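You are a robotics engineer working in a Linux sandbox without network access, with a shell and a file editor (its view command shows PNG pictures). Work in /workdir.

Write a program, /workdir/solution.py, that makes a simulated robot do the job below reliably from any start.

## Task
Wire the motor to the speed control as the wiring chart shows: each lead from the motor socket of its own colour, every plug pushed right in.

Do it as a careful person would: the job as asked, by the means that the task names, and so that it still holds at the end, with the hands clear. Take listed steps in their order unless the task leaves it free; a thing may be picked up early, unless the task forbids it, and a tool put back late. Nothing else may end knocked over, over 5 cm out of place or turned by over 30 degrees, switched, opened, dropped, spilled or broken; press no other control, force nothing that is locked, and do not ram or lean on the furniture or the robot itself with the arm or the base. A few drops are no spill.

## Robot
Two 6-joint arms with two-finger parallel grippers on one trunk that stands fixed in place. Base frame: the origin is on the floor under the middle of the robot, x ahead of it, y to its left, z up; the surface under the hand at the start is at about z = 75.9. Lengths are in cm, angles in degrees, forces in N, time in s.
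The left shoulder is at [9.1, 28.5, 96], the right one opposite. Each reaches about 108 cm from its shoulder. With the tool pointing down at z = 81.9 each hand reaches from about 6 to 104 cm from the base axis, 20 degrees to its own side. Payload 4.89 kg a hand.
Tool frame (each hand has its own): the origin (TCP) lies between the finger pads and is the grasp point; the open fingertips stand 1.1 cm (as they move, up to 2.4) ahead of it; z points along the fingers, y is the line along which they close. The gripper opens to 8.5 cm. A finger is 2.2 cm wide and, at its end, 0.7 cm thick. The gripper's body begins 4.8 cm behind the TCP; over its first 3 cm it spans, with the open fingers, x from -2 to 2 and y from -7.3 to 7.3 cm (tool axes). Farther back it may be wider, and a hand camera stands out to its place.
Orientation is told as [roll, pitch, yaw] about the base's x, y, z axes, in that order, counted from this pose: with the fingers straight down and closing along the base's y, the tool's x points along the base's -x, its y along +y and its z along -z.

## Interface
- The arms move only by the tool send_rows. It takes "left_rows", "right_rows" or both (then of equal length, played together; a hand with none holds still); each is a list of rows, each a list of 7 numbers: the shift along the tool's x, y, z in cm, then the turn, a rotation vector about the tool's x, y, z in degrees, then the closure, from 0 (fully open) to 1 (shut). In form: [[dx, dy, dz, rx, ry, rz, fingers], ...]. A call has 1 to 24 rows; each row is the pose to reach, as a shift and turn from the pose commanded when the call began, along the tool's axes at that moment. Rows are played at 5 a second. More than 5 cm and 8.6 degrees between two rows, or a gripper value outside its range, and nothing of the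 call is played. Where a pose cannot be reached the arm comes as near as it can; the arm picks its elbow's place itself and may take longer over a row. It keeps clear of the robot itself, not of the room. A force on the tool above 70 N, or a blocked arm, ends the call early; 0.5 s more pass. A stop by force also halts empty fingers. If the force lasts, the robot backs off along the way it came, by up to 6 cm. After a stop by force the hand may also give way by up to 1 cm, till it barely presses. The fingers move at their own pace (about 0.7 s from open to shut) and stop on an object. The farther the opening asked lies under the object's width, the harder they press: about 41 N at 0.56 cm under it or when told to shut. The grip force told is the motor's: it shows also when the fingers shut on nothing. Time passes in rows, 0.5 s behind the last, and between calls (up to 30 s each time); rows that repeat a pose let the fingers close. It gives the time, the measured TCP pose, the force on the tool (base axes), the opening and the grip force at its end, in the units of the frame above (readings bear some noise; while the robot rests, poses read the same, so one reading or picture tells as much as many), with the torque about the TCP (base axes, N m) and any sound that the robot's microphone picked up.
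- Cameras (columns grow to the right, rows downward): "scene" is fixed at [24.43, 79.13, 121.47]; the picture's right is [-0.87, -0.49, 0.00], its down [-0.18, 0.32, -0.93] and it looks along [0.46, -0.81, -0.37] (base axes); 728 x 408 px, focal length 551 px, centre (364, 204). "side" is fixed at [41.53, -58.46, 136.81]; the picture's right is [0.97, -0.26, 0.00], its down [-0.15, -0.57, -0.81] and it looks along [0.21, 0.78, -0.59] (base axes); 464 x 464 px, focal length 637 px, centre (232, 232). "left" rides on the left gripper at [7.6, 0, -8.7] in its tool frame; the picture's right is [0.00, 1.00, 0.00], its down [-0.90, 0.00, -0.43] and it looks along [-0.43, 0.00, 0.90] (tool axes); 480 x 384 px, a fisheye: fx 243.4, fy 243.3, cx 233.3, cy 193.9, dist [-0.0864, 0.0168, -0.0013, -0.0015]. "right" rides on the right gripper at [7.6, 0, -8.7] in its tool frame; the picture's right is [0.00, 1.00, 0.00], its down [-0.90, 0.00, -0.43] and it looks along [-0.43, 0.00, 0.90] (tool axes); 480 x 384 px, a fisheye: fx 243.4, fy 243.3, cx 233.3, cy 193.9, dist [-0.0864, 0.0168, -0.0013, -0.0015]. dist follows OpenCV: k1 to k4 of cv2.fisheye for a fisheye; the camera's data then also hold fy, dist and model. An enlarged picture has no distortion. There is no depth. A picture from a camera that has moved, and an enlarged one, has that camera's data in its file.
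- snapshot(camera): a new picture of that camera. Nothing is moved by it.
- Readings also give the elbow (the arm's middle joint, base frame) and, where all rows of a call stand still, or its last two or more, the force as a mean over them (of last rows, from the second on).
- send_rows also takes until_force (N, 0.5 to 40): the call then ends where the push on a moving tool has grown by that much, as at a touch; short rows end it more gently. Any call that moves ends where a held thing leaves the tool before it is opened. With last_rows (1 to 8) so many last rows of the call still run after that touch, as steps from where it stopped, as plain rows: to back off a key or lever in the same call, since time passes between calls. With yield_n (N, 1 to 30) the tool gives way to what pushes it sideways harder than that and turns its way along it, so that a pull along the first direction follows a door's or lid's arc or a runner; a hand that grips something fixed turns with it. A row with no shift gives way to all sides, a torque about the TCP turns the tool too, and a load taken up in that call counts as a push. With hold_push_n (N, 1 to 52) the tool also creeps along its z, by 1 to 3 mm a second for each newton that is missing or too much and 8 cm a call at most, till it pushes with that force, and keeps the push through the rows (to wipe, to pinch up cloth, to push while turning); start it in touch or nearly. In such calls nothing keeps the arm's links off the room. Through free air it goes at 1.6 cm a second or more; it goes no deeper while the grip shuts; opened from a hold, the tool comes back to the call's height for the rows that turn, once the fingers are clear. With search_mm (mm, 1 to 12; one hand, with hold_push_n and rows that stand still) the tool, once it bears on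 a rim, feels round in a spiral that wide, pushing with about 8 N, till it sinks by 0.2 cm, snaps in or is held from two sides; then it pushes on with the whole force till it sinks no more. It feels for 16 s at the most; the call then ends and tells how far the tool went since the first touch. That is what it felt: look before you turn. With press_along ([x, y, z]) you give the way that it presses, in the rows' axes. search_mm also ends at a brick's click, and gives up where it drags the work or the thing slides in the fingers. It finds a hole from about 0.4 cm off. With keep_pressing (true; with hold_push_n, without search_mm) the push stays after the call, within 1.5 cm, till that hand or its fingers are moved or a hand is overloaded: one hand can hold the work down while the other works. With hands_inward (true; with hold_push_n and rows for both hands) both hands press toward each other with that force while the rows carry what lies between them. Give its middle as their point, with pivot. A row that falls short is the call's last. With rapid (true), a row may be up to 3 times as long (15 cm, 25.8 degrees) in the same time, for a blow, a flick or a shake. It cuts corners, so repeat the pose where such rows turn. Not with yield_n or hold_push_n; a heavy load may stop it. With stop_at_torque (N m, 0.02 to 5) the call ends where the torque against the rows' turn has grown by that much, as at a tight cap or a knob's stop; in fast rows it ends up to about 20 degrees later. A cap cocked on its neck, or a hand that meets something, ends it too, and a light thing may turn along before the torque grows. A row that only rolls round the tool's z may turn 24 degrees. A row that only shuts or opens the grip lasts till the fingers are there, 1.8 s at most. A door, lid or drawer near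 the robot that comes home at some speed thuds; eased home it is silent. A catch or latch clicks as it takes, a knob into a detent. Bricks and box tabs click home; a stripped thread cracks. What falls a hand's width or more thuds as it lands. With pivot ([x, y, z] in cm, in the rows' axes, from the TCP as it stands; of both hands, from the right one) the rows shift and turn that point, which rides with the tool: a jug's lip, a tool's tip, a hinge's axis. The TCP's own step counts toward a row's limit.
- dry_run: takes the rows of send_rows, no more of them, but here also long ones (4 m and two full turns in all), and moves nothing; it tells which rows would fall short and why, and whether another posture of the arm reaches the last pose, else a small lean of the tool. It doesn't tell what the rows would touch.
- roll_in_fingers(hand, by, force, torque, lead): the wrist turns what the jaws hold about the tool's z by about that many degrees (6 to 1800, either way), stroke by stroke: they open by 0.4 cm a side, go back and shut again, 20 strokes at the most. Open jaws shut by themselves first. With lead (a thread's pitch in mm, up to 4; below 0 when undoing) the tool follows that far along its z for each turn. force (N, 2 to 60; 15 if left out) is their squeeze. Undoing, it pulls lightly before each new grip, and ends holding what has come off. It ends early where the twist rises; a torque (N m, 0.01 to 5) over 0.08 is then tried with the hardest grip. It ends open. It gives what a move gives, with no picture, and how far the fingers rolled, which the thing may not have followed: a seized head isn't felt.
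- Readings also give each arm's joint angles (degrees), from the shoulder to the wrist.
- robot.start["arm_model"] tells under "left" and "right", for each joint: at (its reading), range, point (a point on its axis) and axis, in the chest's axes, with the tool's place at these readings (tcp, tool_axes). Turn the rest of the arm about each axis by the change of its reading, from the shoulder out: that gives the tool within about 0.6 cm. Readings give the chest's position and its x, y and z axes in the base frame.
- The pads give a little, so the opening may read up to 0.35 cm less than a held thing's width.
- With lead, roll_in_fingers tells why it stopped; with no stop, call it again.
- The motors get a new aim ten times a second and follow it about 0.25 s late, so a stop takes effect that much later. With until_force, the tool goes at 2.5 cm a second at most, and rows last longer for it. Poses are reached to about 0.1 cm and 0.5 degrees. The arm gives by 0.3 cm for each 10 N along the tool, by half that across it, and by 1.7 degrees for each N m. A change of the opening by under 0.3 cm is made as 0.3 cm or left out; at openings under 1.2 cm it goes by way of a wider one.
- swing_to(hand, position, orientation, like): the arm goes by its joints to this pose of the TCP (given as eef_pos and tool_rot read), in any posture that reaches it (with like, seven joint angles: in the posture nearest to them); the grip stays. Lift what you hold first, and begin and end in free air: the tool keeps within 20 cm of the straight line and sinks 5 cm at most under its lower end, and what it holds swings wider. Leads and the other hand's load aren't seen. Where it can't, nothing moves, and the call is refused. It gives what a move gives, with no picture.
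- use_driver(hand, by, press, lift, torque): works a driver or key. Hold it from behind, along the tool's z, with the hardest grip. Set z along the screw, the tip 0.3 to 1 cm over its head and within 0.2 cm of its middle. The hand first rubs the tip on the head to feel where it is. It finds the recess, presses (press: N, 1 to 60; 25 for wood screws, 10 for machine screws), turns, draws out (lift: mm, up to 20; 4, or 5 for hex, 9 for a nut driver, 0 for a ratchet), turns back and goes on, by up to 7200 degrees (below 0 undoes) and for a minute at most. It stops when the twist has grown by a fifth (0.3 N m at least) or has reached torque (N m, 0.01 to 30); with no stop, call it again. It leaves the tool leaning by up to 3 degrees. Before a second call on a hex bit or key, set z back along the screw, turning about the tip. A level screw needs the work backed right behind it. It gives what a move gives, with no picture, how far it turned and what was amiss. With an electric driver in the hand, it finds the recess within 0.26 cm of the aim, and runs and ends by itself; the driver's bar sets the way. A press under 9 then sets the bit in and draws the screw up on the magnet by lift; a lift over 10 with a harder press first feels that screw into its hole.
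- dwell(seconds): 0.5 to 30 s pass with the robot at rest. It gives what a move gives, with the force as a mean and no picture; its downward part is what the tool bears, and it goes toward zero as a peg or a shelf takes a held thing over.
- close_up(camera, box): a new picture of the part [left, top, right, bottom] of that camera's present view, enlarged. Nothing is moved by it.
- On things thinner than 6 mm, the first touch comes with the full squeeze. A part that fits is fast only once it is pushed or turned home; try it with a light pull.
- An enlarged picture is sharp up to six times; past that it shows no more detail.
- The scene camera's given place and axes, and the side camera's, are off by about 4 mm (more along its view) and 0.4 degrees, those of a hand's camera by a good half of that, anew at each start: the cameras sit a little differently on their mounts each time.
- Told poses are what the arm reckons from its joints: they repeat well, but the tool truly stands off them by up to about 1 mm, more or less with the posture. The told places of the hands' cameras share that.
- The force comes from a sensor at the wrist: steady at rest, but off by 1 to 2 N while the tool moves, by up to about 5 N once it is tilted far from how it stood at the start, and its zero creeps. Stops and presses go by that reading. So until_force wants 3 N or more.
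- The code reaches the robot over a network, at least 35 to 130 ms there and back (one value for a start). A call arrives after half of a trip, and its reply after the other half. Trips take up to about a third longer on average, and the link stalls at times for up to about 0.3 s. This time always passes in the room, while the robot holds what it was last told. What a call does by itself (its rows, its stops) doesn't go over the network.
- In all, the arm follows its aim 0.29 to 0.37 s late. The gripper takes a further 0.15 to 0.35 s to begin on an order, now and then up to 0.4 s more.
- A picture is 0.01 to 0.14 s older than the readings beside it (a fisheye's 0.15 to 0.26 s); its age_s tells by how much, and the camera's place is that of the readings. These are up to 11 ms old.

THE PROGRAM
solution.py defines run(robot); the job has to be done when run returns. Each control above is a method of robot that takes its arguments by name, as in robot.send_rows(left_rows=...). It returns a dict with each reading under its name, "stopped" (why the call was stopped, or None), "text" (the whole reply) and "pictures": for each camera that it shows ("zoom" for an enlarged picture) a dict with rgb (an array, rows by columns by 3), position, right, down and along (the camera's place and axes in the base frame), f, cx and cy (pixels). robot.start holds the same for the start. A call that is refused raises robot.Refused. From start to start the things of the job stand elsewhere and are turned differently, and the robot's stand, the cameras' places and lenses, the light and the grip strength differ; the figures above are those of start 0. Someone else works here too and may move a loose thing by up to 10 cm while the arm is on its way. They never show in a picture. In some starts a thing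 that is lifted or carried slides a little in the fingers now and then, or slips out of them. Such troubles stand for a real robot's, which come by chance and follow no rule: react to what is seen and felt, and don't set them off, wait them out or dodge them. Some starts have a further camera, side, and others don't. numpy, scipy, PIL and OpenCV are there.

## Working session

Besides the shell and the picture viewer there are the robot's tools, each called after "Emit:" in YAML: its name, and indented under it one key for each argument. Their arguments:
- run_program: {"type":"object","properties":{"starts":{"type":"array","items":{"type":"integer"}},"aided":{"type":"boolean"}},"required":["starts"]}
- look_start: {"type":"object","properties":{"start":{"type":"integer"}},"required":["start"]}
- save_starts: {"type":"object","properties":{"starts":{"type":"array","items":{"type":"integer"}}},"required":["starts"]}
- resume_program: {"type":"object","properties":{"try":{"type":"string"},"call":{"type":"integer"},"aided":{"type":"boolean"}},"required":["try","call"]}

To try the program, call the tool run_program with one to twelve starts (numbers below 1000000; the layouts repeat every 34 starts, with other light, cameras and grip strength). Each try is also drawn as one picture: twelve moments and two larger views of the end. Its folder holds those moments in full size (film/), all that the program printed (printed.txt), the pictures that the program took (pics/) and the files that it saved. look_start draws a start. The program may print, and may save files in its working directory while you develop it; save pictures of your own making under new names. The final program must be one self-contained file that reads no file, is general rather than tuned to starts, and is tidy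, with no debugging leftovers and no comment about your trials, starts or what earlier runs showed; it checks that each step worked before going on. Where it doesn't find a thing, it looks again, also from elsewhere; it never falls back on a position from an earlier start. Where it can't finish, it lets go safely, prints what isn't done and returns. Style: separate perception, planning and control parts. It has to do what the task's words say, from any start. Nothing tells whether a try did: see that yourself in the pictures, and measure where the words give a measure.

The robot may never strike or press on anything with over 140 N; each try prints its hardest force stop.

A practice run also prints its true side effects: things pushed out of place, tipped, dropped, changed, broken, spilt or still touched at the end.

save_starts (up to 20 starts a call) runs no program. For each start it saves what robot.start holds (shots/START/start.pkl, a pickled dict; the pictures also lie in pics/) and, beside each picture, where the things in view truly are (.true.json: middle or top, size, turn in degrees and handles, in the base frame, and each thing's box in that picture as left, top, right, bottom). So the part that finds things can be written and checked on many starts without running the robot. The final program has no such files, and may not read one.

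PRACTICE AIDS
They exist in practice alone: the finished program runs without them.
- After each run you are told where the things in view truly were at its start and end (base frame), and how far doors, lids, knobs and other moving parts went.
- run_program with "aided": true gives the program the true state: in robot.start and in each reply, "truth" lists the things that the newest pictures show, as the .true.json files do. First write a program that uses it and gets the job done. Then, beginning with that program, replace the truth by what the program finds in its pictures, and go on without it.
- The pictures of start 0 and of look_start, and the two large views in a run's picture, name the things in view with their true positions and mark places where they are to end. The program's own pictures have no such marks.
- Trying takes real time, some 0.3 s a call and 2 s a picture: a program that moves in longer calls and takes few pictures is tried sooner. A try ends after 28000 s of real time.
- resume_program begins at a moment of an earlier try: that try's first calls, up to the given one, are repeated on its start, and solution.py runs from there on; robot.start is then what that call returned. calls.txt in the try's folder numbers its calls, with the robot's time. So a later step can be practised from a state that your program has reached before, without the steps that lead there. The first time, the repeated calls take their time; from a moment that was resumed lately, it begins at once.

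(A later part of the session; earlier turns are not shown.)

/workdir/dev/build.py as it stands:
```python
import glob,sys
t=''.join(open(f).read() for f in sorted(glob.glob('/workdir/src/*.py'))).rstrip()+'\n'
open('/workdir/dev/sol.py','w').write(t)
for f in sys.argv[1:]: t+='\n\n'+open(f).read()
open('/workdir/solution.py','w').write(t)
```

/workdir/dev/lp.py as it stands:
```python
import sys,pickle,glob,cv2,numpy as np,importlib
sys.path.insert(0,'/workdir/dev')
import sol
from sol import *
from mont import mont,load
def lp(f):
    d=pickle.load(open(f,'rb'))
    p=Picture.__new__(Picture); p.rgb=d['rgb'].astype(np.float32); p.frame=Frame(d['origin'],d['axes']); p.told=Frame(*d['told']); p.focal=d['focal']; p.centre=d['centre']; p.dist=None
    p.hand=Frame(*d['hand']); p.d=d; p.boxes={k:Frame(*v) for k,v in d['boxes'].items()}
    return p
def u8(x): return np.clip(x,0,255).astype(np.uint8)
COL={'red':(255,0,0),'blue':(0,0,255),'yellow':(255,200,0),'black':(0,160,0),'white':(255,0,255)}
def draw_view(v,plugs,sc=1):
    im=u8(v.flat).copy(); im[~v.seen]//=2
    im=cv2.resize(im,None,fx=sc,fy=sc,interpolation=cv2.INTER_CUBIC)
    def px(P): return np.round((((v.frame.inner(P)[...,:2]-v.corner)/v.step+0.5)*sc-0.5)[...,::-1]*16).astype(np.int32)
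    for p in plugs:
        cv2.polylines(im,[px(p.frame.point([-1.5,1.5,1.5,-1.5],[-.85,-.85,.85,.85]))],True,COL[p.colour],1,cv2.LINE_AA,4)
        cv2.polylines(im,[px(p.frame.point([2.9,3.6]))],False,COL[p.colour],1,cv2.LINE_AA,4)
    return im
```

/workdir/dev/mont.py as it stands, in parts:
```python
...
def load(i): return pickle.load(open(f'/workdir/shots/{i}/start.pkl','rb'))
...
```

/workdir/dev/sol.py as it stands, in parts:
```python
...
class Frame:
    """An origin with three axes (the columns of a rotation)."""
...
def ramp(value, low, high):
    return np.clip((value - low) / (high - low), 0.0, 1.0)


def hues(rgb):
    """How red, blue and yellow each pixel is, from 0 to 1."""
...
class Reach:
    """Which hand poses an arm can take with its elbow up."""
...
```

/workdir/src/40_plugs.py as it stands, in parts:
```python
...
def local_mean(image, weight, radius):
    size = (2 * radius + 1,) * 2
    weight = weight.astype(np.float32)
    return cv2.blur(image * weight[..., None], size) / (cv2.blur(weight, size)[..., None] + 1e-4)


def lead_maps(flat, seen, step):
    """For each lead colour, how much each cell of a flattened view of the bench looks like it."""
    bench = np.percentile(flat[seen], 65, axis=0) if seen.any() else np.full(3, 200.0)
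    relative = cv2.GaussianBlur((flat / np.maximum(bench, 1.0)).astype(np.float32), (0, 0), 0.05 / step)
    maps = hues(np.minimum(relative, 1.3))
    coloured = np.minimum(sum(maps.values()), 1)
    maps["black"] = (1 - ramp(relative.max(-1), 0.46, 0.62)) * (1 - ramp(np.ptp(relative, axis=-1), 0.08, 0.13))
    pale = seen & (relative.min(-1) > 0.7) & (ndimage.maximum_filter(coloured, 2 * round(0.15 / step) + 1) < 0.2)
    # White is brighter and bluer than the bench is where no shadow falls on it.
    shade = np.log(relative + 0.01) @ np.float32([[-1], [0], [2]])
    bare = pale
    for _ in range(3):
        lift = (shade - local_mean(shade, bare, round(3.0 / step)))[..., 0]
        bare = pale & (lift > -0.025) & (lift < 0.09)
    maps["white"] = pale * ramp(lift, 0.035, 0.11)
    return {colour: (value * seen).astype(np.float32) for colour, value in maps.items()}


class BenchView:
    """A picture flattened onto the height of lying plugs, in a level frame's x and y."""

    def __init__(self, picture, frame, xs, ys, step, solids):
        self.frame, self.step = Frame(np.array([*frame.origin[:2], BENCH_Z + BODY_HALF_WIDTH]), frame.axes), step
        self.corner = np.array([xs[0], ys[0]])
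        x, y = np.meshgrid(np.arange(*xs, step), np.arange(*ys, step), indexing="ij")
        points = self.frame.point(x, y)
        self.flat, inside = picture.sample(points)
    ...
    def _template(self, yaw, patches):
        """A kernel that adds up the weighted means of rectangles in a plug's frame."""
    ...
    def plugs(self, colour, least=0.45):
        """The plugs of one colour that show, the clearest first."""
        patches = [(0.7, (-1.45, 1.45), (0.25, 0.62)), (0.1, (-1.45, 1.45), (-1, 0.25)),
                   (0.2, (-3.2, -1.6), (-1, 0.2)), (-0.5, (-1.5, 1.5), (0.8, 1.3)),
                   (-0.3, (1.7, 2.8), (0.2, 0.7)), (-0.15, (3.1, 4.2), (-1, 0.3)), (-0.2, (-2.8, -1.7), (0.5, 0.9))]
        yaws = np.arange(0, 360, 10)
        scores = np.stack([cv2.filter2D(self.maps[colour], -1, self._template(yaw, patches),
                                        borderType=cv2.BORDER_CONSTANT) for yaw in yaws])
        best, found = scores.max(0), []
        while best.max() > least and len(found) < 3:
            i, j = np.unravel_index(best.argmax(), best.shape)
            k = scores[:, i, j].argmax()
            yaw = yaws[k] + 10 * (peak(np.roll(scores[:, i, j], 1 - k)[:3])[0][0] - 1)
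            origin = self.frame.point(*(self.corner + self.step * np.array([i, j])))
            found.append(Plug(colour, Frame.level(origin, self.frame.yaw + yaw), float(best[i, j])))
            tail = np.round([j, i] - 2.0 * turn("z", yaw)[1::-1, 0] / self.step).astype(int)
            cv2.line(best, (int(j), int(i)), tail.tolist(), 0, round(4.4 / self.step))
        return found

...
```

View /workdir/v/a.png

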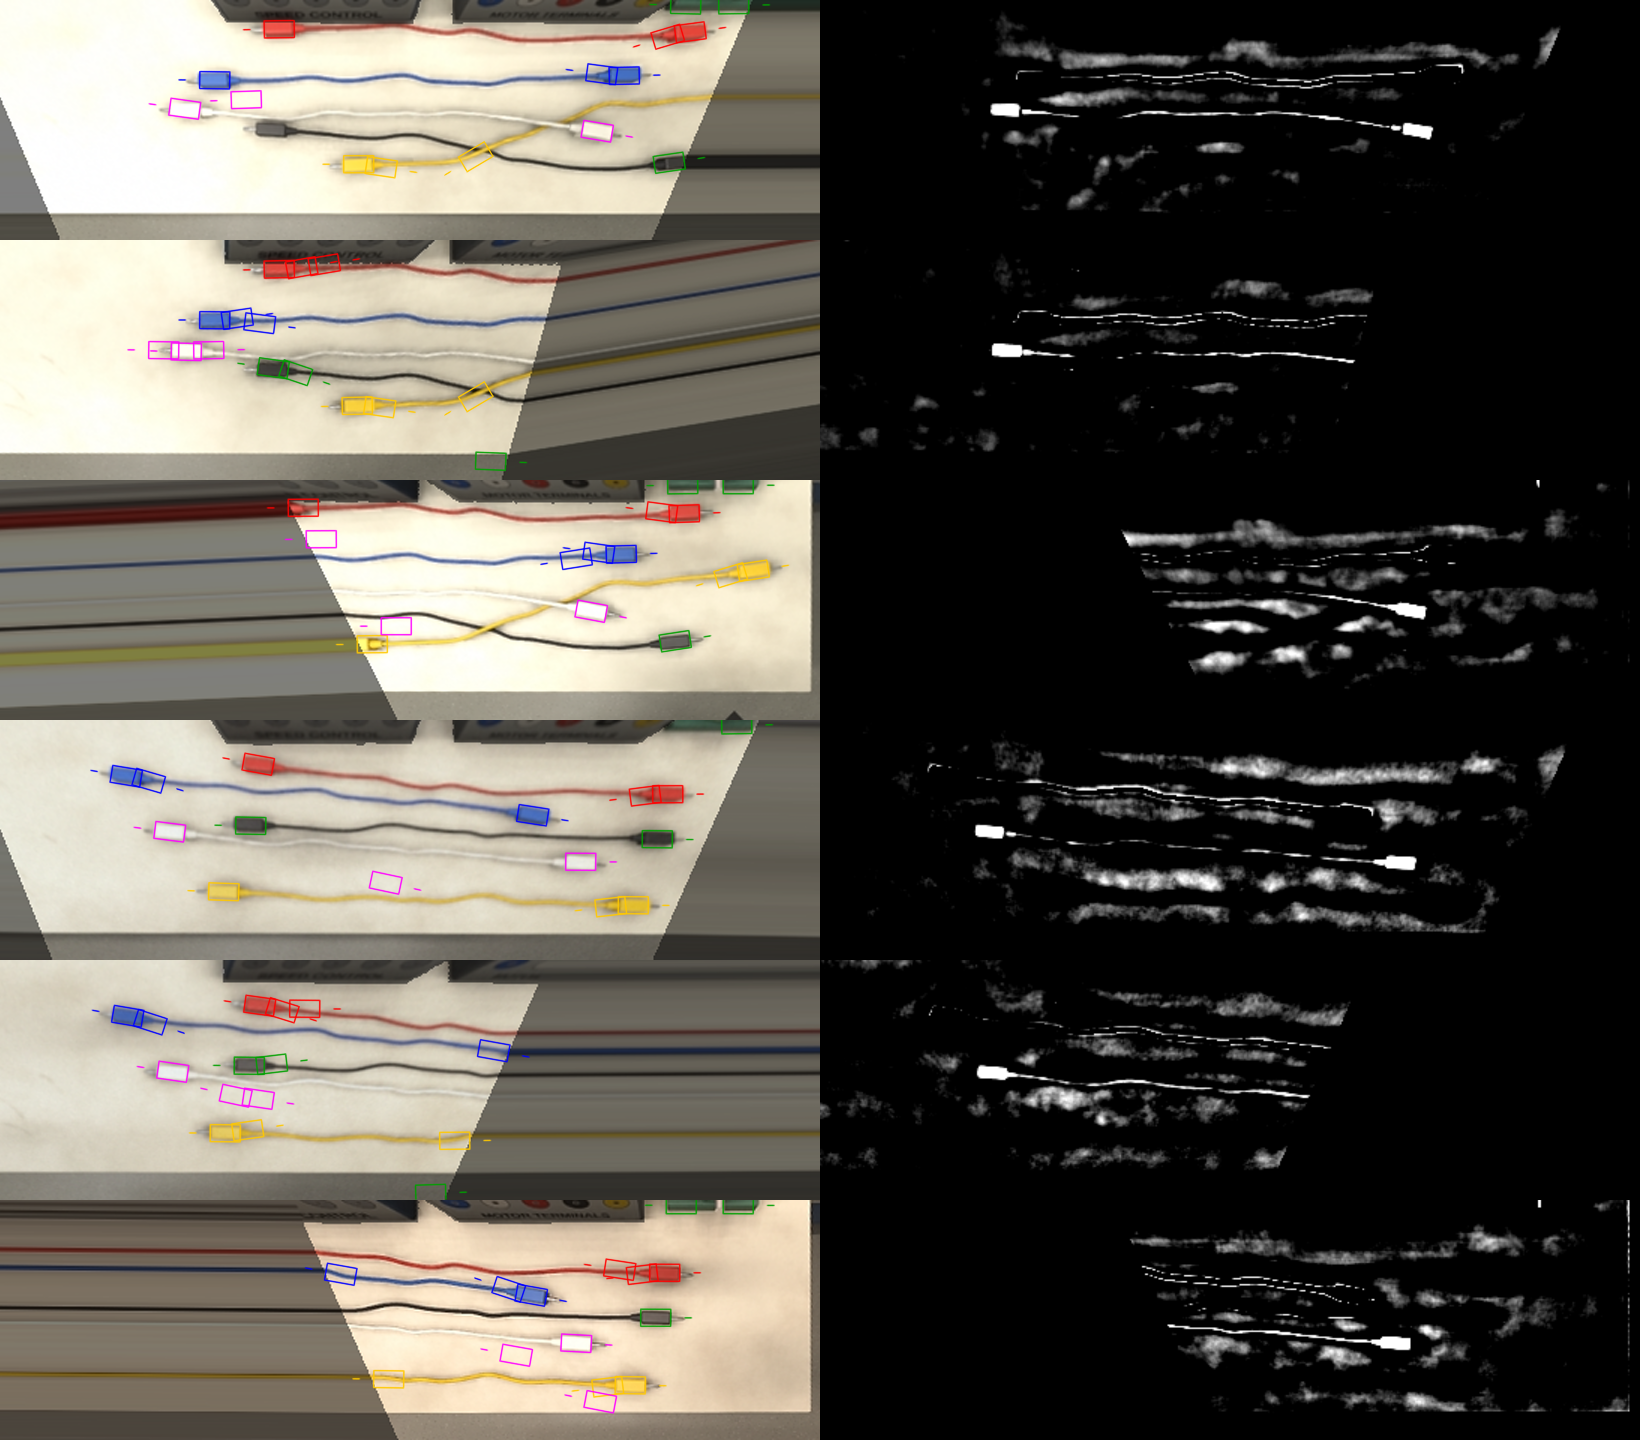

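```bash
cd /workdir && python3 - <<'EOF'
s=open('src/40_plugs.py').read()
s=s.replace("cv2.blur(image * weight[..., None], size) / (cv2.blur(weight, size)[..., None] + 1e-4)","cv2.blur(image * weight, size) / (cv2.blur(weight, size) + 1e-4)")
s=s.replace("np.float32([[-1], [0], [2]])","np.float32([-1, 0, 2])").replace("lift = (shade - local_mean(shade, bare, round(3.0 / step)))[..., 0]","lift = shade - local_mean(shade, bare, round(3.0 / step))")
open('src/40_plugs.py','w').write(s)
EOF
python3 dev/build.py; rm -f v/a.png; python3 /tmp/t.py
```

```text
0 red -1.0 4.0 90 0.95; red -1.3 -37.1 -82 0.87; blu -6.1 10.4 89 0.96; blu -5.6 -30.5 -88 0.92; yel -14.6 -3.8 91 0.92; yel -14.0 -15.0 119 0.49; yel -12.2 -19.8 -79 0.43; bla -14.4 -35.0 -81 0.91; bla -11.0 4.7 86 0.89; bla 1.4 -41.4 -86 0.70; whi -11.2 -27.8 -99 0.83;
4 red -1.2 4.0 93 0.90; red -1.3 -0.5 -98 0.41; blu -6.1 10.4 89 0.95; blu -6.4 -20.7 -91 0.42; blu -6.6 5.9 -98 0.42; yel -14.6 -3.8 91 0.96; yel -14.0 -15.2 120 0.50; yel -12.2 -19.8 -78 0.47; bla -10.9 4.6 81 0.85; bla -20.2 -17.3 -93 0.61; bla -13.0 -13.8 -111 0.47; whi -9.1 13.1 83 0.73;
12 red -1.5 -36.5 -88 0.90; red -0.9 1.7 90 0.55; blu -5.5 -30.2 -88 0.94; yel -7.1 -43.4 -81 0.95; yel -14.5 -5.1 90 0.71; yel -13.9 -15.5 120 0.48; bla -14.2 -35.6 -81 0.88; bla -20.6 -49.2 170 0.68; bla 1.2 -34.1 89 0.57; whi -11.2 -27.3 -100 0.86;
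    red red 0.24 0.08 90 0.96; red -4.51 0.18 -80 0.46;
    blue blu 0.16 0.08 90 0.97; blu -4.50 0.16 -81 0.47;
    white whi 0.24 0.01 87 0.56;
    black bla 0.23 0.17 88 0.85; bla -4.64 -0.15 -89 0.50;
    blue blu 0.32 -0.08 -89 0.98; blu -4.57 0.30 98 0.45;
    yellow yel 0.23 -0.11 -82 0.94; yel -4.48 -0.09 89 0.48;
    white whi 0.25 -0.04 -99 0.84;
    black bla -0.02 -0.16 -83 0.89; bla -4.38 5.45 -89 0.84; bla -0.43 -5.44 89 0.67;
0 red -5.5 -34.9 -89 0.93; red -2.7 5.9 81 0.91; blu -7.6 -21.4 -98 0.93; blu -3.7 19.3 80 0.93; yel -16.6 -31.4 -90 0.94; yel -15.2 9.5 88 0.90; bla -8.7 6.9 88 0.93; bla -10.0 -33.8 -90 0.91; bla -20.4 -32.5 -96 0.62; whi -12.4 -26.2 -92 0.83; whi -9.2 14.9 83 0.70;
4 red -2.7 5.9 82 0.91; blu -3.7 19.1 80 0.95; blu -6.7 -17.5 -91 0.41; yel -15.4 9.4 89 0.90; yel -15.5 -13.6 -77 0.40; bla -8.7 7.0 89 0.88; bla -21.4 -11.1 -88 0.60; whi -9.2 14.8 81 0.78;
12 red -5.3 -34.5 -90 0.94; red -4.9 -30.2 78 0.40; red -4.3 -12.5 -79 0.40; blu -7.6 -21.2 -100 0.97; blu -5.0 -1.9 70 0.44; blu -6.7 -9.8 100 0.42; yel -16.6 -31.1 -90 0.96; yel -15.5 -7.1 79 0.45; yel -15.4 -18.5 69 0.44; bla -9.8 -33.7 -90 0.90; bla 0.3 -49.7 -1 0.63; bla -20.6 -49.2 170 0.51; whi -12.4 -25.7 -93 0.84;
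    red red 0.08 0.01 81 0.92; red -4.40 0.23 -89 0.45;
    blue blu 0.16 0.02 81 0.95; blu -4.48 0.22 -90 0.47;
    black bla 0.08 -0.08 89 0.95; bla -4.44 -0.13 -99 0.45;
    white whi 0.17 -0.15 87 0.72;
    blue blu 0.16 0.03 -100 0.98; blu -4.49 0.20 87 0.46;
    black bla 0.16 -0.08 -90 0.94; bla -4.51 -0.06 83 0.43;
    white whi 0.32 -0.07 -92 0.80;
    yellow yel 0.24 0.00 -91 0.96; yel -4.51 -0.18 80 0.46;
```

View /workdir/v/a.png

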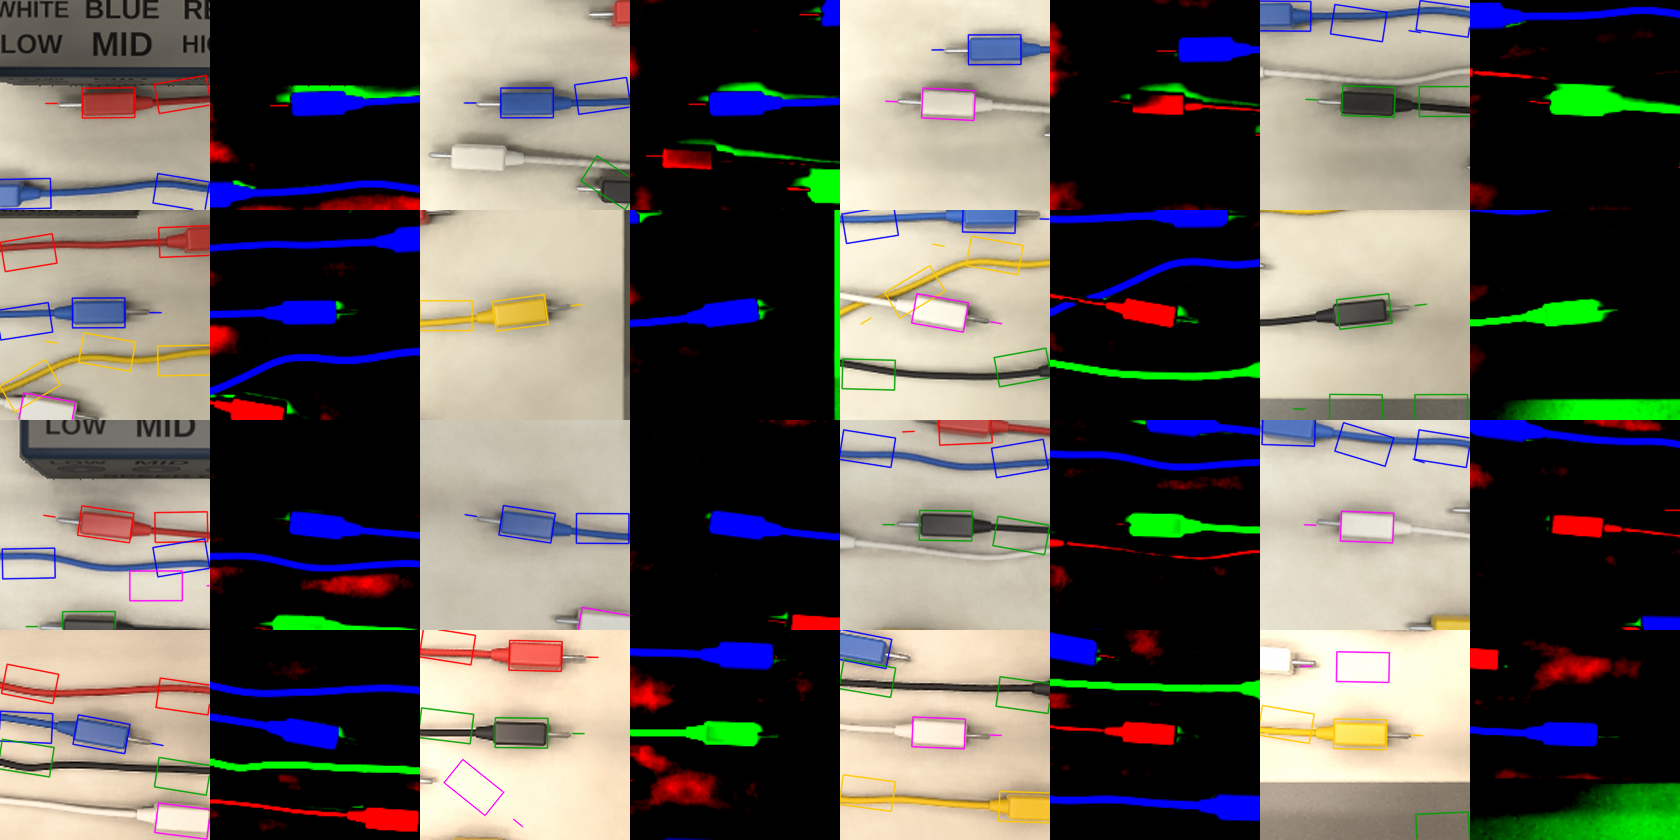

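```bash
cd /workdir && python3 - <<'EOF'
s=open('src/40_plugs.py').read()
a=s.index('def lead_maps'); b=s.index('class BenchView')
s=s[:a]+'''def opened(image, width, step):
    """The image without the bright parts that are narrower than `width`."""
    size = 2 * round(width / step / 2) + 1
    return cv2.morphologyEx(image.astype(np.float32), cv2.MORPH_OPEN,
                            cv2.getStructuringElement(cv2.MORPH_ELLIPSE, (size, size)))


def lead_maps(flat, seen, step):
    """For each lead colour, how much each cell of a flattened view of the bench looks like it."""
    bench = np.percentile(flat[seen], 70, axis=0) if seen.any() else np.full(3, 200.0)
    relative = cv2.GaussianBlur((flat / np.maximum(bench, 1.0)).astype(np.float32), (0, 0), 0.05 / step)
    maps = hues(np.minimum(relative, 1.3))
    coloured = np.minimum(sum(maps.values()), 1)
    dark = 1 - ramp(relative.max(-1), 0.44, 0.58)
    maps["black"] = (dark - opened(dark, 3.0, step)) * (1 - ramp(np.ptp(relative, axis=-1), 0.08, 0.13))
    # White is brighter and bluer than the bench is in full light, and stands out of its own shadow.
    pale = seen & (relative.min(-1) > 0.7) & (ndimage.maximum_filter(coloured, 2 * round(0.15 / step) + 1) < 0.2)
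    shade = np.log(relative + 0.01) @ np.float32([-1, 0, 2])
    bare = pale
    for _ in range(3):
        lift = shade - local_mean(shade, bare, round(3.0 / step))
        bare = pale & (lift > -0.025) & (lift < 0.09)
    lift += 0.1 * ramp(flat[..., 2], 235, 250)
    maps["white"] = pale * ramp(lift, 0.02, 0.09) * ramp(shade - opened(shade, 1.9, step), 0.03, 0.09)
    return {colour: (value * seen).astype(np.float32) for colour, value in maps.items()}


'''+s[b:]
s=s.replace("(0.2, (-3.2, -1.6), (-1, 0.2))","(0.3, (-3.2, -1.6), (-1, 0.2))").replace("(-0.15, (3.1, 4.2), (-1, 0.3))","(-0.2, (3.1, 4.2), (-1, 0.3))")
s=s.replace('''        scores = np.stack([cv2.filter2D(self.maps[colour], -1, self._template(yaw, patches),
                                        borderType=cv2.BORDER_CONSTANT) for yaw in yaws])
''','''        bulk = 0.5 * (self.maps[colour] + opened(self.maps[colour], 0.7, self.step))
        scores = np.stack([cv2.filter2D(bulk, -1, self._template(yaw, patches)) for yaw in yaws])
''')
open('src/40_plugs.py','w').write(s)
EOF
python3 dev/build.py; python3 /tmp/t.py;  cut -c1-200 runs/004_start0/printed.txt | head -50
```

```text
0 red -1.0 4.0 90 1.01; red -1.3 -37.1 -82 0.97; blu -6.1 10.6 89 1.00; blu -5.6 -30.5 -88 1.00; yel -14.6 -3.8 91 0.96; yel -14.0 -15.0 119 0.42; bla -11.0 4.7 87 0.95; bla -14.3 -35.1 -81 0.93; bla 1.7 -41.6 -79 0.64; whi -11.2 -27.8 -99 0.80; whi -9.1 13.4 86 0.67; whi -11.5 -30.0 -98 0.41;
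4 red -1.2 4.0 93 0.95; blu -6.1 10.4 89 0.99; yel -14.6 -3.8 91 1.00; bla -10.9 4.6 81 0.91; whi -9.1 13.3 83 0.72;
12 red -1.4 -36.6 -87 0.95; red -0.9 1.7 91 0.49; blu -5.5 -30.2 -88 0.98; yel -7.2 -43.5 -81 1.01; yel -14.5 -4.7 90 0.65; bla -14.2 -35.7 -81 0.92; bla -17.5 -50.0 180 0.82; bla -1.6 -49.8 9 0.66; whi -11.2 -27.3 -100 0.86; whi -10.4 -13.2 -90 0.72; whi -12.7 -10.0 -89 0.52;
    red red 0.16 0.08 90 1.01;
    blue blu 0.08 0.08 90 1.02;
    white whi 0.24 -0.08 89 0.55;
    black bla 0.23 0.17 88 0.94;
    blue blu 0.24 -0.08 -89 1.02;
    yellow yel 0.05 -0.17 -81 0.99;
    white whi 0.25 -0.04 -99 0.83;
    black bla -0.02 -0.16 -83 0.94; bla 1.74 -5.66 70 0.52; bla -1.30 6.87 -67 0.47;
0 red -5.5 -34.9 -89 1.01; red -2.5 6.1 79 0.98; blu -7.6 -21.5 -98 1.00; blu -3.7 19.3 80 0.99; yel -16.6 -31.4 -90 1.02; yel -15.2 9.5 87 0.94; yel -16.9 -33.7 -97 0.41; bla -10.0 -33.8 -90 1.01; bla -8.7 7.0 89 0.97; bla 1.5 -42.2 -79 0.46; whi -12.4 -26.3 -92 0.84; whi -9.2 14.9 82 0.70;
4 red -2.7 5.9 82 0.96; blu -3.7 19.1 80 0.98; yel -15.4 9.4 89 0.94; bla -8.7 7.0 89 0.78; whi -9.2 14.8 81 0.79;
12 red -5.3 -34.5 -90 0.99; blu -7.6 -21.2 -100 1.01; yel -16.6 -31.2 -90 1.00; bla -9.8 -33.8 -90 0.77; bla -1.5 -49.9 12 0.60; bla -16.9 -50.0 174 0.57; whi -12.4 -25.7 -93 0.83; whi -11.5 -27.9 -68 0.41;
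    red red 0.08 0.01 81 0.96;
    blue blu 0.08 0.01 81 0.99;
    black bla 0.00 -0.08 89 0.96;
    white whi 0.17 -0.15 88 0.71; whi -3.52 -5.92 -90 0.52;
    blue blu 0.08 0.01 -100 1.02;
    black bla 0.08 -0.08 -90 0.96;
    white whi 0.24 -0.07 -92 0.80;
    yellow yel 0.16 0.00 -91 1.00;
move right [72 -5 92] 8 -> 2.3 [72.02, -5.01, 91.98] [0.0, 0.0, 0.0] F [0.1, -0.3, -0.4] [0.04, 0.01, 0.01] w 8.53 0.0 None [] real 2.5
zoom None real 1.9 {'position': array([ 64.46,  -5.02, 100.66]), 'right': array([-9.e-04,  1.e+00,  1.e-03]), 'down': array([9.026e-01, 3.000e-04, 4.304e-01]), 'along': array([ 0.4304,  0.0013, -0.902
move right [76 -5 90] 6 -> 4.6 [76.0, -4.96, 89.98] [-0.2, -25.2, 0.1] F [-0.6, -0.5, 0.0] [0.04, -0.11, -0.05] w 8.53 0.0 None [] real 2.4
zoom None real 1.6 {'position': array([65.45, -4.94, 94.61]), 'right': array([-0.0011,  1.    , -0.0018]), 'down': array([0.6341, 0.0021, 0.7732]), 'along': array([ 7.732e-01, -3.000e-04, -6.341e-01])
move right [72 -5 84] 4 -> 6.2 [71.97, -4.98, 83.99] [0.2, -35.1, 0.0] F [-0.5, -0.7, 0.2] [0.06, -0.1, -0.05] w 8.53 0.1 None [] real 1.7
zoom None real 2.1 {'position': array([60.77, -5.  , 86.71]), 'right': array([-0.0023,  1.    ,  0.0033]), 'down': array([ 0.4913, -0.0017,  0.871 ]), 'along': array([ 0.871 ,  0.0036, -0.4913]), 'f':
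move right [80 -5 96] 10 -> 8.8 [79.05, -5.07, 94.57] [0.0, 17.7, -0.1] F [0.5, -0.3, -0.3] [0.07, 0.08, 0.03] w 8.53 0.1 None [] real 2.6
zoom None real 1.3 {'position': array([ 74.44,  -5.07, 105.19]), 'right': array([-5.e-04,  1.e+00,  7.e-04]), 'down': array([9.907e-01, 4.000e-04, 1.356e-01]), 'along': array([ 1.356e-01,  8.000e-04, 
move right [ 72 -11  86] 10 -> 11.8 [72.32, -11.03, 83.63] [-2.0, -36.7, 16.3] F [-0.6, -0.3, -0.2] [-0.01, -0.12, -0.11] w 8.53 0.2 None [] real 2.4
zoom None real 2.0 {'position': array([ 61.41, -13.88,  86.06]), 'right': array([-0.2605,  0.9651, -0.0275]), 'down': array([0.4444, 0.1452, 0.884 ]), 'along': array([ 0.8571,  0.2181, -0.4667]), 'f':
move right [72  1 86] 6 -> 13.9 [72.29, 0.96, 83.63] [2.5, -37.0, -16.4] F [-0.7, -0.8, -0.3] [0.07, -0.16, -0.02] w 8.53 0.1 None [] real 2.2
zoom None real 1.5 {'position': array([61.4 ,  3.8 , 85.99]), 'right': array([0.255 , 0.9663, 0.0359]), 'down': array([ 0.4384, -0.1486,  0.8864]), 'along': array([ 0.8619, -0.2103, -0.4615]), 'f': 34
move right [ 62  -5 100] 5 -> 15.7 [60.58, -5.0, 96.33] [0.2, -7.5, 0.1] F [-0.3, 0.0, -0.5] [0.0, -0.04, -0.03] w 8.53 0.0 None [] real 2.0
move right [ 60 -30 100] 7 -> 17.8 [58.61, -30.0, 96.01] [0.3, -7.3, 0.0] F [-0.6, -0.5, 0.0] [0.07, -0.1, -0.01] w 8.53 0.0 None [] real 2.4
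move left [72 21 92] 10 -> 20.6 [71.97, 20.96, 92.01] [0.0, 0.0, 0.0] F [0.0, 0.0, -0.3] [0.0, 0.0, 0.02] w 8.53 0.1 None [] real 3.6
zoom None real 1.5 {'position': array([ 64.41,  21.02, 100.69]), 'right': array([-1.e-03,  1.e+00,  5.e-04]), 'down': array([9.029e-01, 6.000e-04, 4.300e-01]), 'along': array([ 4.300e-01,  9.000e-04, 
move left [76 21 90] 6 -> 22.6 [75.96, 20.99, 90.02] [0.1, -25.0, -0.1] F [0.0, 1.4, -0.7] [-0.16, -0.03, -0.09] w 8.53 0.0 None [] real 2.1
zoom None real 1.6 {'position': array([65.44, 21.01, 94.71]), 'right': array([-9.0e-04,  1.0e+00,  3.2e-03]), 'down': array([ 0.6369, -0.0019,  0.771 ]), 'along': array([ 0.771 ,  0.0027, -0.6369]), '
move left [72 21 84] 4 -> 24.5 [72.01, 21.02, 84.01] [0.1, -35.0, -0.1] F [0.4, 1.3, -0.6] [-0.11, 0.01, -0.11] w 8.53 0.1 None [] real 2.3
zoom None real 1.5 {'position': array([60.87, 21.04, 86.79]), 'right': array([-3.0e-04,  1.0e+00,  2.5e-03]), 'down': array([ 0.493 , -0.0021,  0.8701]), 'along': array([ 0.8701,  0.0014, -0.493 ]), '
move left [80 21 96] 10 -> 27.8 [79.74, 20.93, 96.13] [-0.1, 21.7, -0.1] F [1.4, -0.4, -0.2] [0.02, 0.1, -0.01] w 8.53 0.1 stopped in row 10 (left hand): the arm was blocked (forearm on something outs
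t: 27.8
left_eef_pos: [79.74, 20.93, 96.13]
left_tool_rot: [-0.1, 21.7, -0.1]
left_wrist_force: [1.4, -0.4, -0.2]
left_mean force: [-0.94, -0.66, 7.13]
left_moment: [0.02, 0.1, -0.01]
left_grip_width: 8.53
left_grasp_force: 0.1
left_joint angles: [5.2, 57.8, 0.0, 26.9, 63.1, 88.0, 4.8]
left_elbow: [41.79, 38.0, 118.61]
right_eef_pos: [58.62, -30.09, 95.89]
right_tool_rot: [0.1, -7.3, 0.0]
right_wrist_force: [-0.5, -1.0, 0.3]
right_mean force: [1.91, -0.27, -0.71]
right_moment: [0.16, -0.08, 0.01]
right_grip_width: 8.53
right_grasp_force: 0.2
right_joint angles: [-1.8, 7.2, 0.0, 112.7, 127.1, 89.7, -1.8]
right_elbow: [11.29, -41.5, 138.2]
left joints allow a turn about the tool's z of: [180.0, -170.0]
the left forearm leant on something, up to 164 N
chest position: [0.0, -0.0, 95.98]
chest axes: [[1.0, -0.0003, 0.0002], [0.0003, 1.0, -0.0001], [-0.0002, 0.0001, 1.0]]
hardest press of base, trunk or arm so far: 82 N
stops so far: 1
stopped in row 10 (left hand): the arm was blocked (forearm on something outside); the commanded pose is now the measured one
zoom None real 1.2 {'position': array([ 75.63,  20.78, 106.61]), 'right': array([ 1.e-04,  1.e+00, -1.e-04]), 'down': array([ 9.982e-01, -2.000e-04,  5.950e-02]), 'along': array([ 5.950e-02, -1.000e-0
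move left [72 15 86] 10 -> 30.7 [72.6, 14.98, 85.51] [-1.3, -33.0, 15.8] F [0.1, 1.6, -0.9] [-0.12, -0.02, -0.12] w 8.53 0.0 None [] real 3.1
zoom None real 1.9 {'position': array([61.93, 12.14, 88.69]), 'right': array([-0.2615,  0.9651, -0.018 ]), 'down': array([0.5007, 0.1515, 0.8523]), 'along': array([ 0.8252,  0.2138, -0.5228]), 'f': 34
```

```bash
cd /workdir && for r in 005 006; do grep -v "^zoom\|^left_\|^right_\|^chest" runs/${r}_start0/printed.txt | cut -c1-150 | head -48; done; python3 - <<'EOF'
import pickle,numpy as np
S=pickle.load(open('/workdir/shots/0/start.pkl','rb'))
m=S['arm_model']['left']
print({k:(np.round(v,1).tolist() if k!='x' else v) for k,v in m.items() if k in('range','at')})
print([k for k in S])
import sys; sys.path.insert(0,'/workdir/dev')
from sol import *
r=Reach(m,Frame(np.array(S['chest position']),np.array(S['chest axes']).T)); print(r.__dict__)
EOF
```

```text
move right [ 74.  -10.4  81.9] 3 -> 24.8 [73.93, -10.34, 81.89] [0.2, 0.2, 0.2] F [0.0, 0.1, -0.2] [-0.01, -0.01, 0.01] w 1.33 40.8 None [] real 2.4
move right [ 74.2 -10.4  81.9] 3 -> 26.2 [74.14, -10.35, 81.88] [0.2, 0.2, 0.2] F [-0.2, 0.1, -0.4] [-0.01, -0.02, 0.0] w 1.33 41.0 None [] real 2.2
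move right [ 74.4 -10.4  81.9] 3 -> 27.6 [74.32, -10.39, 81.89] [0.2, 0.2, 0.2] F [-0.4, 0.0, -0.2] [0.01, -0.05, 0.01] w 1.33 40.6 None [] real 2.0
move right [ 74.6 -10.4  81.9] 3 -> 28.9 [74.52, -10.36, 81.9] [0.2, 0.2, 0.2] F [-0.6, 0.1, -0.3] [0.0, -0.1, -0.01] w 1.3 41.0 None [] real 1.9
move right [ 74.8 -10.4  81.9] 3 -> 30.2 [74.57, -10.38, 81.92] [0.1, 0.4, 0.2] F [-5.9, -0.7, 0.9] [-0.03, 0.01, -0.03] w 1.3 40.6 None [] real 1.7
move right [ 75.  -10.4  81.9] 3 -> 31.6 [74.58, -10.38, 81.93] [0.1, 0.7, 0.2] F [-10.8, -0.5, 1.9] [-0.02, 0.07, -0.01] w 1.3 41.0 None [] real 2.2
move right [ 75.2 -10.4  81.9] 3 -> 32.9 [74.6, -10.38, 81.95] [0.1, 1.0, 0.2] F [-17.6, -1.2, 3.6] [-0.07, 0.17, -0.04] w 1.3 40.6 None [] real 1.5
move right [ 75.4 -10.4  81.9] 3 -> 34.2 [74.61, -10.38, 81.95] [0.1, 1.2, 0.3] F [-22.0, -1.3, 4.2] [-0.01, 0.25, -0.04] w 1.3 40.0 None [] real 1.3
move right [ 75.6 -10.4  81.9] 3 -> 35.5 [74.62, -10.38, 81.96] [0.0, 1.5, 0.2] F [-29.7, -2.5, 7.7] [-0.05, 0.29, -0.06] w 1.3 40.9 None [] real 2.0
move right [ 75.8 -10.4  81.9] 3 -> 36.9 [74.66, -10.35, 81.9] [0.0, 1.8, 0.2] F [-35.1, -3.2, 7.9] [-0.09, 0.42, -0.1] w 1.3 41.2 None [] real 2.0
t: 36.9
right joints allow a turn about the tool's z of: [160.0, -190.0]
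move right [ 75.6 -10.4  81.9] 3 -> 38.5 [74.66, -10.35, 81.89] [0.0, 1.6, 0.2] F [-29.0, -2.4, 5.7] [-0.05, 0.36, -0.08] w 1.3 40.9 None [] real 1.5
move right [ 75.3 -10.4  81.9] 3 -> 39.8 [74.63, -10.35, 81.86] [0.1, 1.1, 0.2] F [-18.1, -1.3, 2.9] [-0.06, 0.18, -0.06] w 1.3 40.7 None [] real 1.4
move right [ 75.  -10.4  81.9] 3 -> 41.1 [74.64, -10.37, 81.86] [0.1, 0.7, 0.3] F [-10.6, -0.7, 1.3] [0.02, 0.12, -0.03] w 1.3 40.9 None [] real 1.3
move right [ 74.7 -10.4  81.9] 3 -> 42.5 [74.62, -10.37, 81.85] [0.2, 0.2, 0.2] F [-0.9, 0.0, -0.9] [-0.01, 0.0, -0.02] w 1.3 41.3 None [] real 2.0
move right [ 74.4 -10.4  81.9] 3 -> 43.8 [74.4, -10.38, 81.85] [0.2, 0.2, 0.2] F [-0.1, -0.4, -0.6] [0.07, -0.03, -0.01] w 1.3 40.4 None [] real 2.0
move right [ 74.1 -10.4  81.9] 3 -> 45.1 [74.04, -10.42, 81.92] [0.2, 0.2, 0.2] F [-0.1, -0.1, -0.2] [0.03, -0.02, -0.01] w 1.3 40.6 None [] real 1.7
move right [ 74.  -10.3  81.9] 2 -> 46.4 [73.96, -10.23, 81.91] [0.2, 0.2, 0.2] F [0.0, -0.2, -0.5] [0.06, -0.01, -0.01] w 1.3 41.4 None [] real 2.1
TRY 0.1 0
move right [ 76.2 -10.3  81.9] 15 -> 48.6 [74.61, -10.25, 81.93] [0.2, 0.2, 0.2] F [-1.0, 0.0, -0.7] [0.02, -0.01, -0.01] w 1.3 40.5 stopped in row 8 
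t: 48.6
right joints allow a turn about the tool's z of: [160.0, -190.0]
stopped in row 8 (right hand): the force on the tool changed by as much as was asked; the commanded pose now lies on the row's line, as far along as t
move right [ 74.  -10.3  81.9] 3 -> 49.9 [74.01, -10.36, 81.88] [0.2, 0.2, 0.2] F [-0.2, -0.1, -0.2] [0.02, -0.06, 0.0] w 1.3 41.4 None [] real 2.3
move right [ 74.  -10.2  81.9] 2 -> 51.0 [73.98, -10.25, 81.87] [0.2, 0.2, 0.2] F [-0.2, 0.0, -0.9] [0.02, -0.05, 0.0] w 1.3 41.1 None [] real 1.3
TRY 0.2 0
move right [ 76.2 -10.2  81.9] 15 -> 53.1 [74.61, -10.21, 81.86] [0.2, 0.2, 0.2] F [-1.5, -0.3, -0.7] [0.05, -0.03, -0.01] w 1.3 40.7 stopped in row 7
t: 53.1
right joints allow a turn about the tool's z of: [160.0, -190.0]
stopped in row 7 (right hand): the force on the tool changed by as much as was asked; the commanded pose now lies on the row's line, as far along as t
move right [ 74.  -10.2  81.9] 3 -> 54.4 [74.05, -10.22, 81.9] [0.2, 0.2, 0.2] F [0.0, -0.3, -0.5] [0.05, 0.01, -0.01] w 1.3 40.9 None [] real 2.6
move right [ 74.  -10.1  81.9] 2 -> 55.5 [73.97, -10.15, 81.92] [0.2, 0.2, 0.2] F [-0.1, -0.6, -0.4] [0.09, -0.02, 0.0] w 1.3 41.0 None [] real 1.6
TRY 0.3 0
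move right [ 76.2 -10.1  81.9] 15 -> 57.7 [74.61, -10.09, 81.91] [0.2, 0.5, 0.2] F [-1.2, -0.4, -0.3] [0.05, -0.02, -0.02] w 1.3 41.0 stopped in row 7
t: 57.7
right joints allow a turn about the tool's z of: [160.0, -190.0]
stopped in row 7 (right hand): the force on the tool changed by as much as was asked; the commanded pose now lies on the row's line, as far along as t
move right [ 74.  -10.1  81.9] 3 -> 59.0 [74.07, -10.17, 81.89] [0.2, 0.5, 0.2] F [0.1, -0.3, -0.4] [0.06, 0.02, 0.0] w 1.3 41.1 None [] real 1.8
move right [ 74.  -10.5  81.9] 2 -> 60.1 [74.04, -10.51, 81.88] [0.2, 0.5, 0.2] F [0.3, -0.2, 0.2] [0.04, 0.02, -0.02] w 1.3 40.6 None [] real 2.5
TRY -0.1 0
move right [ 76.2 -10.5  81.9] 15 -> 62.2 [74.64, -10.51, 81.92] [0.1, 0.5, 0.2] F [-1.3, -0.7, -0.1] [0.02, -0.02, -0.02] w 1.3 41.5 stopped in row 7
t: 62.2
right joints allow a turn about the tool's z of: [160.0, -190.0]
stopped in row 7 (right hand): the force on the tool changed by as much as was asked; the commanded pose now lies on the row's line, as far along as t
move right [ 74.  -10.5  81.9] 3 -> 63.5 [73.99, -10.5, 81.9] [0.2, 0.5, 0.2] F [0.0, -0.6, -0.9] [0.11, -0.01, 0.0] w 1.3 40.8 None [] real 2.1
move right [ 74.  -10.6  81.9] 2 -> 64.7 [73.97, -10.62, 81.87] [0.2, 0.5, 0.2] F [0.0, -0.3, -0.5] [0.07, -0.01, -0.02] w 1.3 40.8 None [] real 1.5
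TRY -0.2 0
move right [ 74.   -10.76  81.85] 3 -> 24.8 [73.92, -10.7, 81.84] [0.2, 0.2, 0.2] F [0.2, 0.2, -0.3] [-0.02, 0.01, 0.01] w 1.33 40.8  []
move right [ 74.   -10.76  81.85] 2 -> 26.1 [73.92, -10.71, 81.84] [0.2, 0.2, 0.2] F [-0.2, 0.1, -0.7] [-0.02, -0.03, 0.0] w 1.33 40.9  []
TRY 0 0
move right [ 76.2  -10.76  81.85] 15 -> 28.2 [74.78, -10.72, 81.91] [0.2, 0.2, 0.2] F [-0.7, -0.5, 0.0] [0.02, -0.09, -0.01] w 1.33 41.1 stopped in ro
move right [ 74.   -10.76  81.85] 3 -> 29.5 [73.94, -10.83, 81.8] [0.2, 0.2, 0.2] F [-0.2, -0.3, -0.6] [0.06, -0.04, -0.01] w 1.3 40.0  []
move right [ 74.   -10.66  81.85] 2 -> 30.7 [74.02, -10.67, 81.79] [0.2, 0.2, 0.2] F [-0.3, -0.4, -0.4] [0.08, -0.06, 0.0] w 1.3 40.9  []
TRY 0.1 0
move right [ 76.2  -10.66  81.85] 15 -> 32.8 [74.69, -10.71, 81.79] [0.2, 0.2, 0.2] F [-0.1, -0.5, -0.6] [0.08, -0.03, -0.01] w 1.3 40.4 stopped in ro
move right [ 74.   -10.66  81.85] 3 -> 34.1 [74.01, -10.64, 81.85] [0.2, 0.2, 0.2] F [-0.1, -0.1, -0.6] [0.04, -0.02, 0.0] w 1.3 40.5  []
move right [ 74.   -10.56  81.85] 2 -> 35.2 [74.03, -10.51, 81.85] [0.2, 0.2, 0.2] F [-0.2, -0.3, -0.5] [0.05, -0.04, -0.02] w 1.3 40.8  []
TRY 0.2 0
move right [ 76.2  -10.56  81.85] 15 -> 37.3 [74.6, -10.5, 81.86] [0.2, 0.2, 0.2] F [-1.1, -0.3, -0.4] [0.02, -0.02, 0.0] w 1.3 40.8 stopped in row 7 
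move right [ 74.   -10.56  81.85] 3 -> 38.6 [74.01, -10.6, 81.83] [0.2, 0.2, 0.2] F [0.2, 0.0, -0.7] [0.01, 0.02, -0.01] w 1.3 40.9  []
move right [ 74.   -10.86  81.85] 2 -> 39.8 [74.03, -10.81, 81.83] [0.2, 0.2, 0.2] F [0.1, -0.4, -0.4] [0.07, 0.02, -0.02] w 1.3 41.1  []
TRY -0.1 0
move right [ 76.2  -10.86  81.85] 15 -> 42.0 [74.78, -10.8, 81.88] [0.3, 0.2, 0.3] F [-0.7, 2.2, -0.1] [-0.04, 0.03, 0.04] w 1.3 40.9 stopped in row 8
move right [ 74.   -10.86  81.85] 3 -> 43.4 [74.01, -11.01, 81.81] [0.2, 0.2, 0.2] F [0.5, -0.1, -0.4] [0.04, 0.06, -0.02] w 1.3 40.5  []
move right [ 74.   -10.96  81.85] 2 -> 44.5 [74.01, -11.0, 81.8] [0.2, 0.2, 0.2] F [0.4, 0.3, -0.5] [-0.02, 0.05, -0.02] w 1.3 40.3  []
TRY -0.2 0
move right [ 76.2  -10.96  81.85] 15 -> 46.4 [74.57, -11.04, 81.81] [0.2, 0.2, 0.2] F [-1.1, -0.2, -0.3] [0.03, -0.07, -0.03] w 1.3 40.4 stopped in ro
move right [ 74.   -10.96  81.85] 3 -> 47.8 [74.08, -10.98, 81.8] [0.2, 0.2, 0.2] F [0.0, -0.6, -0.3] [0.11, 0.0, -0.01] w 1.3 41.2  []
move right [ 74.   -10.76  81.95] 2 -> 48.9 [74.07, -10.74, 81.97] [0.2, 0.2, 0.2] F [-0.4, -0.5, -1.2] [0.07, -0.07, -0.03] w 1.3 40.5  []
TRY 0 0.1
move right [ 76.2  -10.76  81.95] 15 -> 51.4 [74.99, -10.75, 81.89] [0.2, 0.2, 0.3] F [-1.2, 0.4, -0.7] [0.03, 0.01, 0.01] w 1.3 41.1 stopped in row 1
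move right [ 74.   -10.76  81.95] 3 -> 52.8 [74.0, -10.8, 81.96] [0.2, 0.2, 0.2] F [-0.2, -0.2, -0.7] [0.04, -0.04, -0.01] w 1.3 40.8  []
move right [ 74.   -10.76  82.05] 2 -> 53.9 [73.99, -10.79, 82.04] [0.2, 0.2, 0.2] F [0.0, -0.4, -0.7] [0.06, -0.01, 0.0] w 1.3 40.5  []
TRY 0 0.2
move right [ 76.2  -10.76  82.05] 15 -> 55.9 [74.64, -10.76, 82.01] [0.2, 0.2, 0.2] F [-0.4, -0.2, -1.1] [0.03, -0.02, 0.0] w 1.3 40.4 stopped in row 
move right [ 74.   -10.76  82.05] 3 -> 57.3 [74.0, -10.79, 82.12] [0.2, 0.2, 0.2] F [0.2, 0.0, -0.5] [0.03, 0.03, -0.02] w 1.3 40.3  []
move right [ 74.   -10.76  81.75] 2 -> 58.4 [73.98, -10.82, 81.8] [0.2, 0.2, 0.2] F [0.0, -0.4, 0.0] [0.07, -0.01, -0.01] w 1.3 41.0  []
TRY 0 -0.1
move right [ 76.2  -10.76  81.75] 15 -> 61.0 [74.98, -10.73, 81.88] [0.2, 0.2, 0.3] F [-1.2, 0.3, -0.5] [0.04, 0.0, 0.01] w 1.3 40.8 stopped in row 10
move right [ 74.   -10.76  81.75] 3 -> 62.3 [74.02, -10.81, 81.7] [0.2, 0.2, 0.2] F [0.0, -0.3, -0.4] [0.06, -0.02, 0.0] w 1.3 41.1  []
move right [ 74.   -10.76  81.65] 2 -> 63.4 [74.01, -10.77, 81.61] [0.2, 0.2, 0.2] F [0.2, -0.3, -0.4] [0.06, 0.0, -0.01] w 1.3 40.7  []
TRY 0 -0.2
move right [ 76.2  -10.76  81.65] 15 -> 65.3 [74.58, -10.77, 81.59] [0.2, 0.2, 0.2] F [-0.9, -0.6, 0.1] [0.07, -0.05, -0.02] w 1.3 40.5 stopped in row
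move right [ 74.   -10.76  81.65] 3 -> 66.6 [74.0, -10.79, 81.68] [0.2, 0.2, 0.2] F [-0.2, -0.2, -0.4] [0.05, -0.06, -0.01] w 1.3 41.3  []
move right [ 74.4  -10.76  81.85] 3 -> 68.0 [74.35, -10.82, 81.87] [0.2, 0.2, 0.2] F [-0.3, -0.4, -0.5] [0.06, -0.04, -0.02] w 1.3 40.9  []
move right [ 74.6  -10.76  81.85] 3 -> 69.3 [74.58, -10.8, 81.87] [0.2, 0.2, 0.2] F [-0.6, -0.2, -0.1] [0.03, -0.08, -0.02] w 1.3 41.0  []
move right [ 74.8  -10.76  81.85] 3 -> 70.6 [74.79, -10.75, 81.9] [0.3, 0.2, 0.3] F [-1.4, 1.2, -0.4] [0.05, -0.11, 0.02] w 1.3 40.3  []
move right [ 75.   -10.76  81.85] 3 -> 72.0 [74.91, -10.77, 81.9] [0.2, 0.3, 0.3] F [-3.5, 1.3, 0.0] [0.07, -0.06, 0.03] w 1.3 40.7  []
move right [ 75.2  -10.76  81.85] 3 -> 73.3 [75.02, -10.77, 81.91] [0.3, 0.4, 0.4] F [-5.3, 2.0, 1.3] [0.09, -0.03, 0.04] w 1.3 40.9  []
move right [ 75.4  -10.76  81.85] 3 -> 74.6 [75.28, -10.75, 81.89] [0.2, 0.3, 0.3] F [-3.4, 2.0, 1.0] [0.02, -0.08, 0.02] w 1.3 40.5  []
move right [ 75.6  -10.76  81.85] 3 -> 76.0 [75.37, -10.77, 81.92] [0.3, 0.5, 0.4] F [-5.9, 2.0, 1.6] [0.1, 0.0, 0.03] w 1.3 40.2  []
move right [ 75.8  -10.76  81.85] 3 -> 77.3 [75.48, -10.76, 81.9] [0.2, 0.6, 0.3] F [-10.3, 0.4, 2.4] [0.07, 0.01, 0.0] w 1.3 41.1  []
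move right [ 76.   -10.76  81.85] 3 -> 78.7 [75.56, -10.75, 81.91] [0.2, 0.8, 0.3] F [-13.6, 0.8, 3.6] [0.05, 0.09, 0.0] w 1.3 40.9  []
move right [ 76.2  -10.76  81.85] 3 -> 80.0 [75.92, -10.76, 81.9] [0.3, 0.6, 0.3] F [-8.0, 1.6, 1.6] [0.15, 0.09, 0.03] w 1.3 40.4  ['heard: snap']
move right [ 76.4  -10.76  81.85] 3 -> 81.3 [76.0, -10.74, 81.92] [0.2, 0.8, 0.3] F [-14.0, 1.0, 2.5] [0.09, 0.11, -0.02] w 1.3 40.9  []
{'at': [-12.8, -1.4, 0.0, 105.2, 103.8, 90.0, -12.8], 'range': [[-170.0, 170.0], [-95.0, 112.0], [0.0, 0.0], [2.0, 164.0], [-66.0, 273.0], [-170.0, 170.0], [-175.0, 175.0]]}
['stopped', 'text', 't', 'left_eef_pos', 'left_tool_rot', 'left_wrist_force', 'left_moment', 'left_grip_width', 'left_grasp_force', 'left_joint angles', 'left_elbow', 'right_eef_pos', 'right_tool_rot', 'right_wrist_force', 'right_moment', 'right_grip_width', 'right_grasp_force', 'right_joint angles', 'right_elbow', 'chest position', 'chest axes', 'pictures', 'arm_model']
{'shoulder': array([ 6.0184, 41.9988, 95.98  ]), 'span': np.float64(81.70601297751898), 'wrist_link': np.float64(10.000620999999999), 'hand_link': np.float64(24.209000062766165), 'offset': np.float64(-13.401615000000003)}
```

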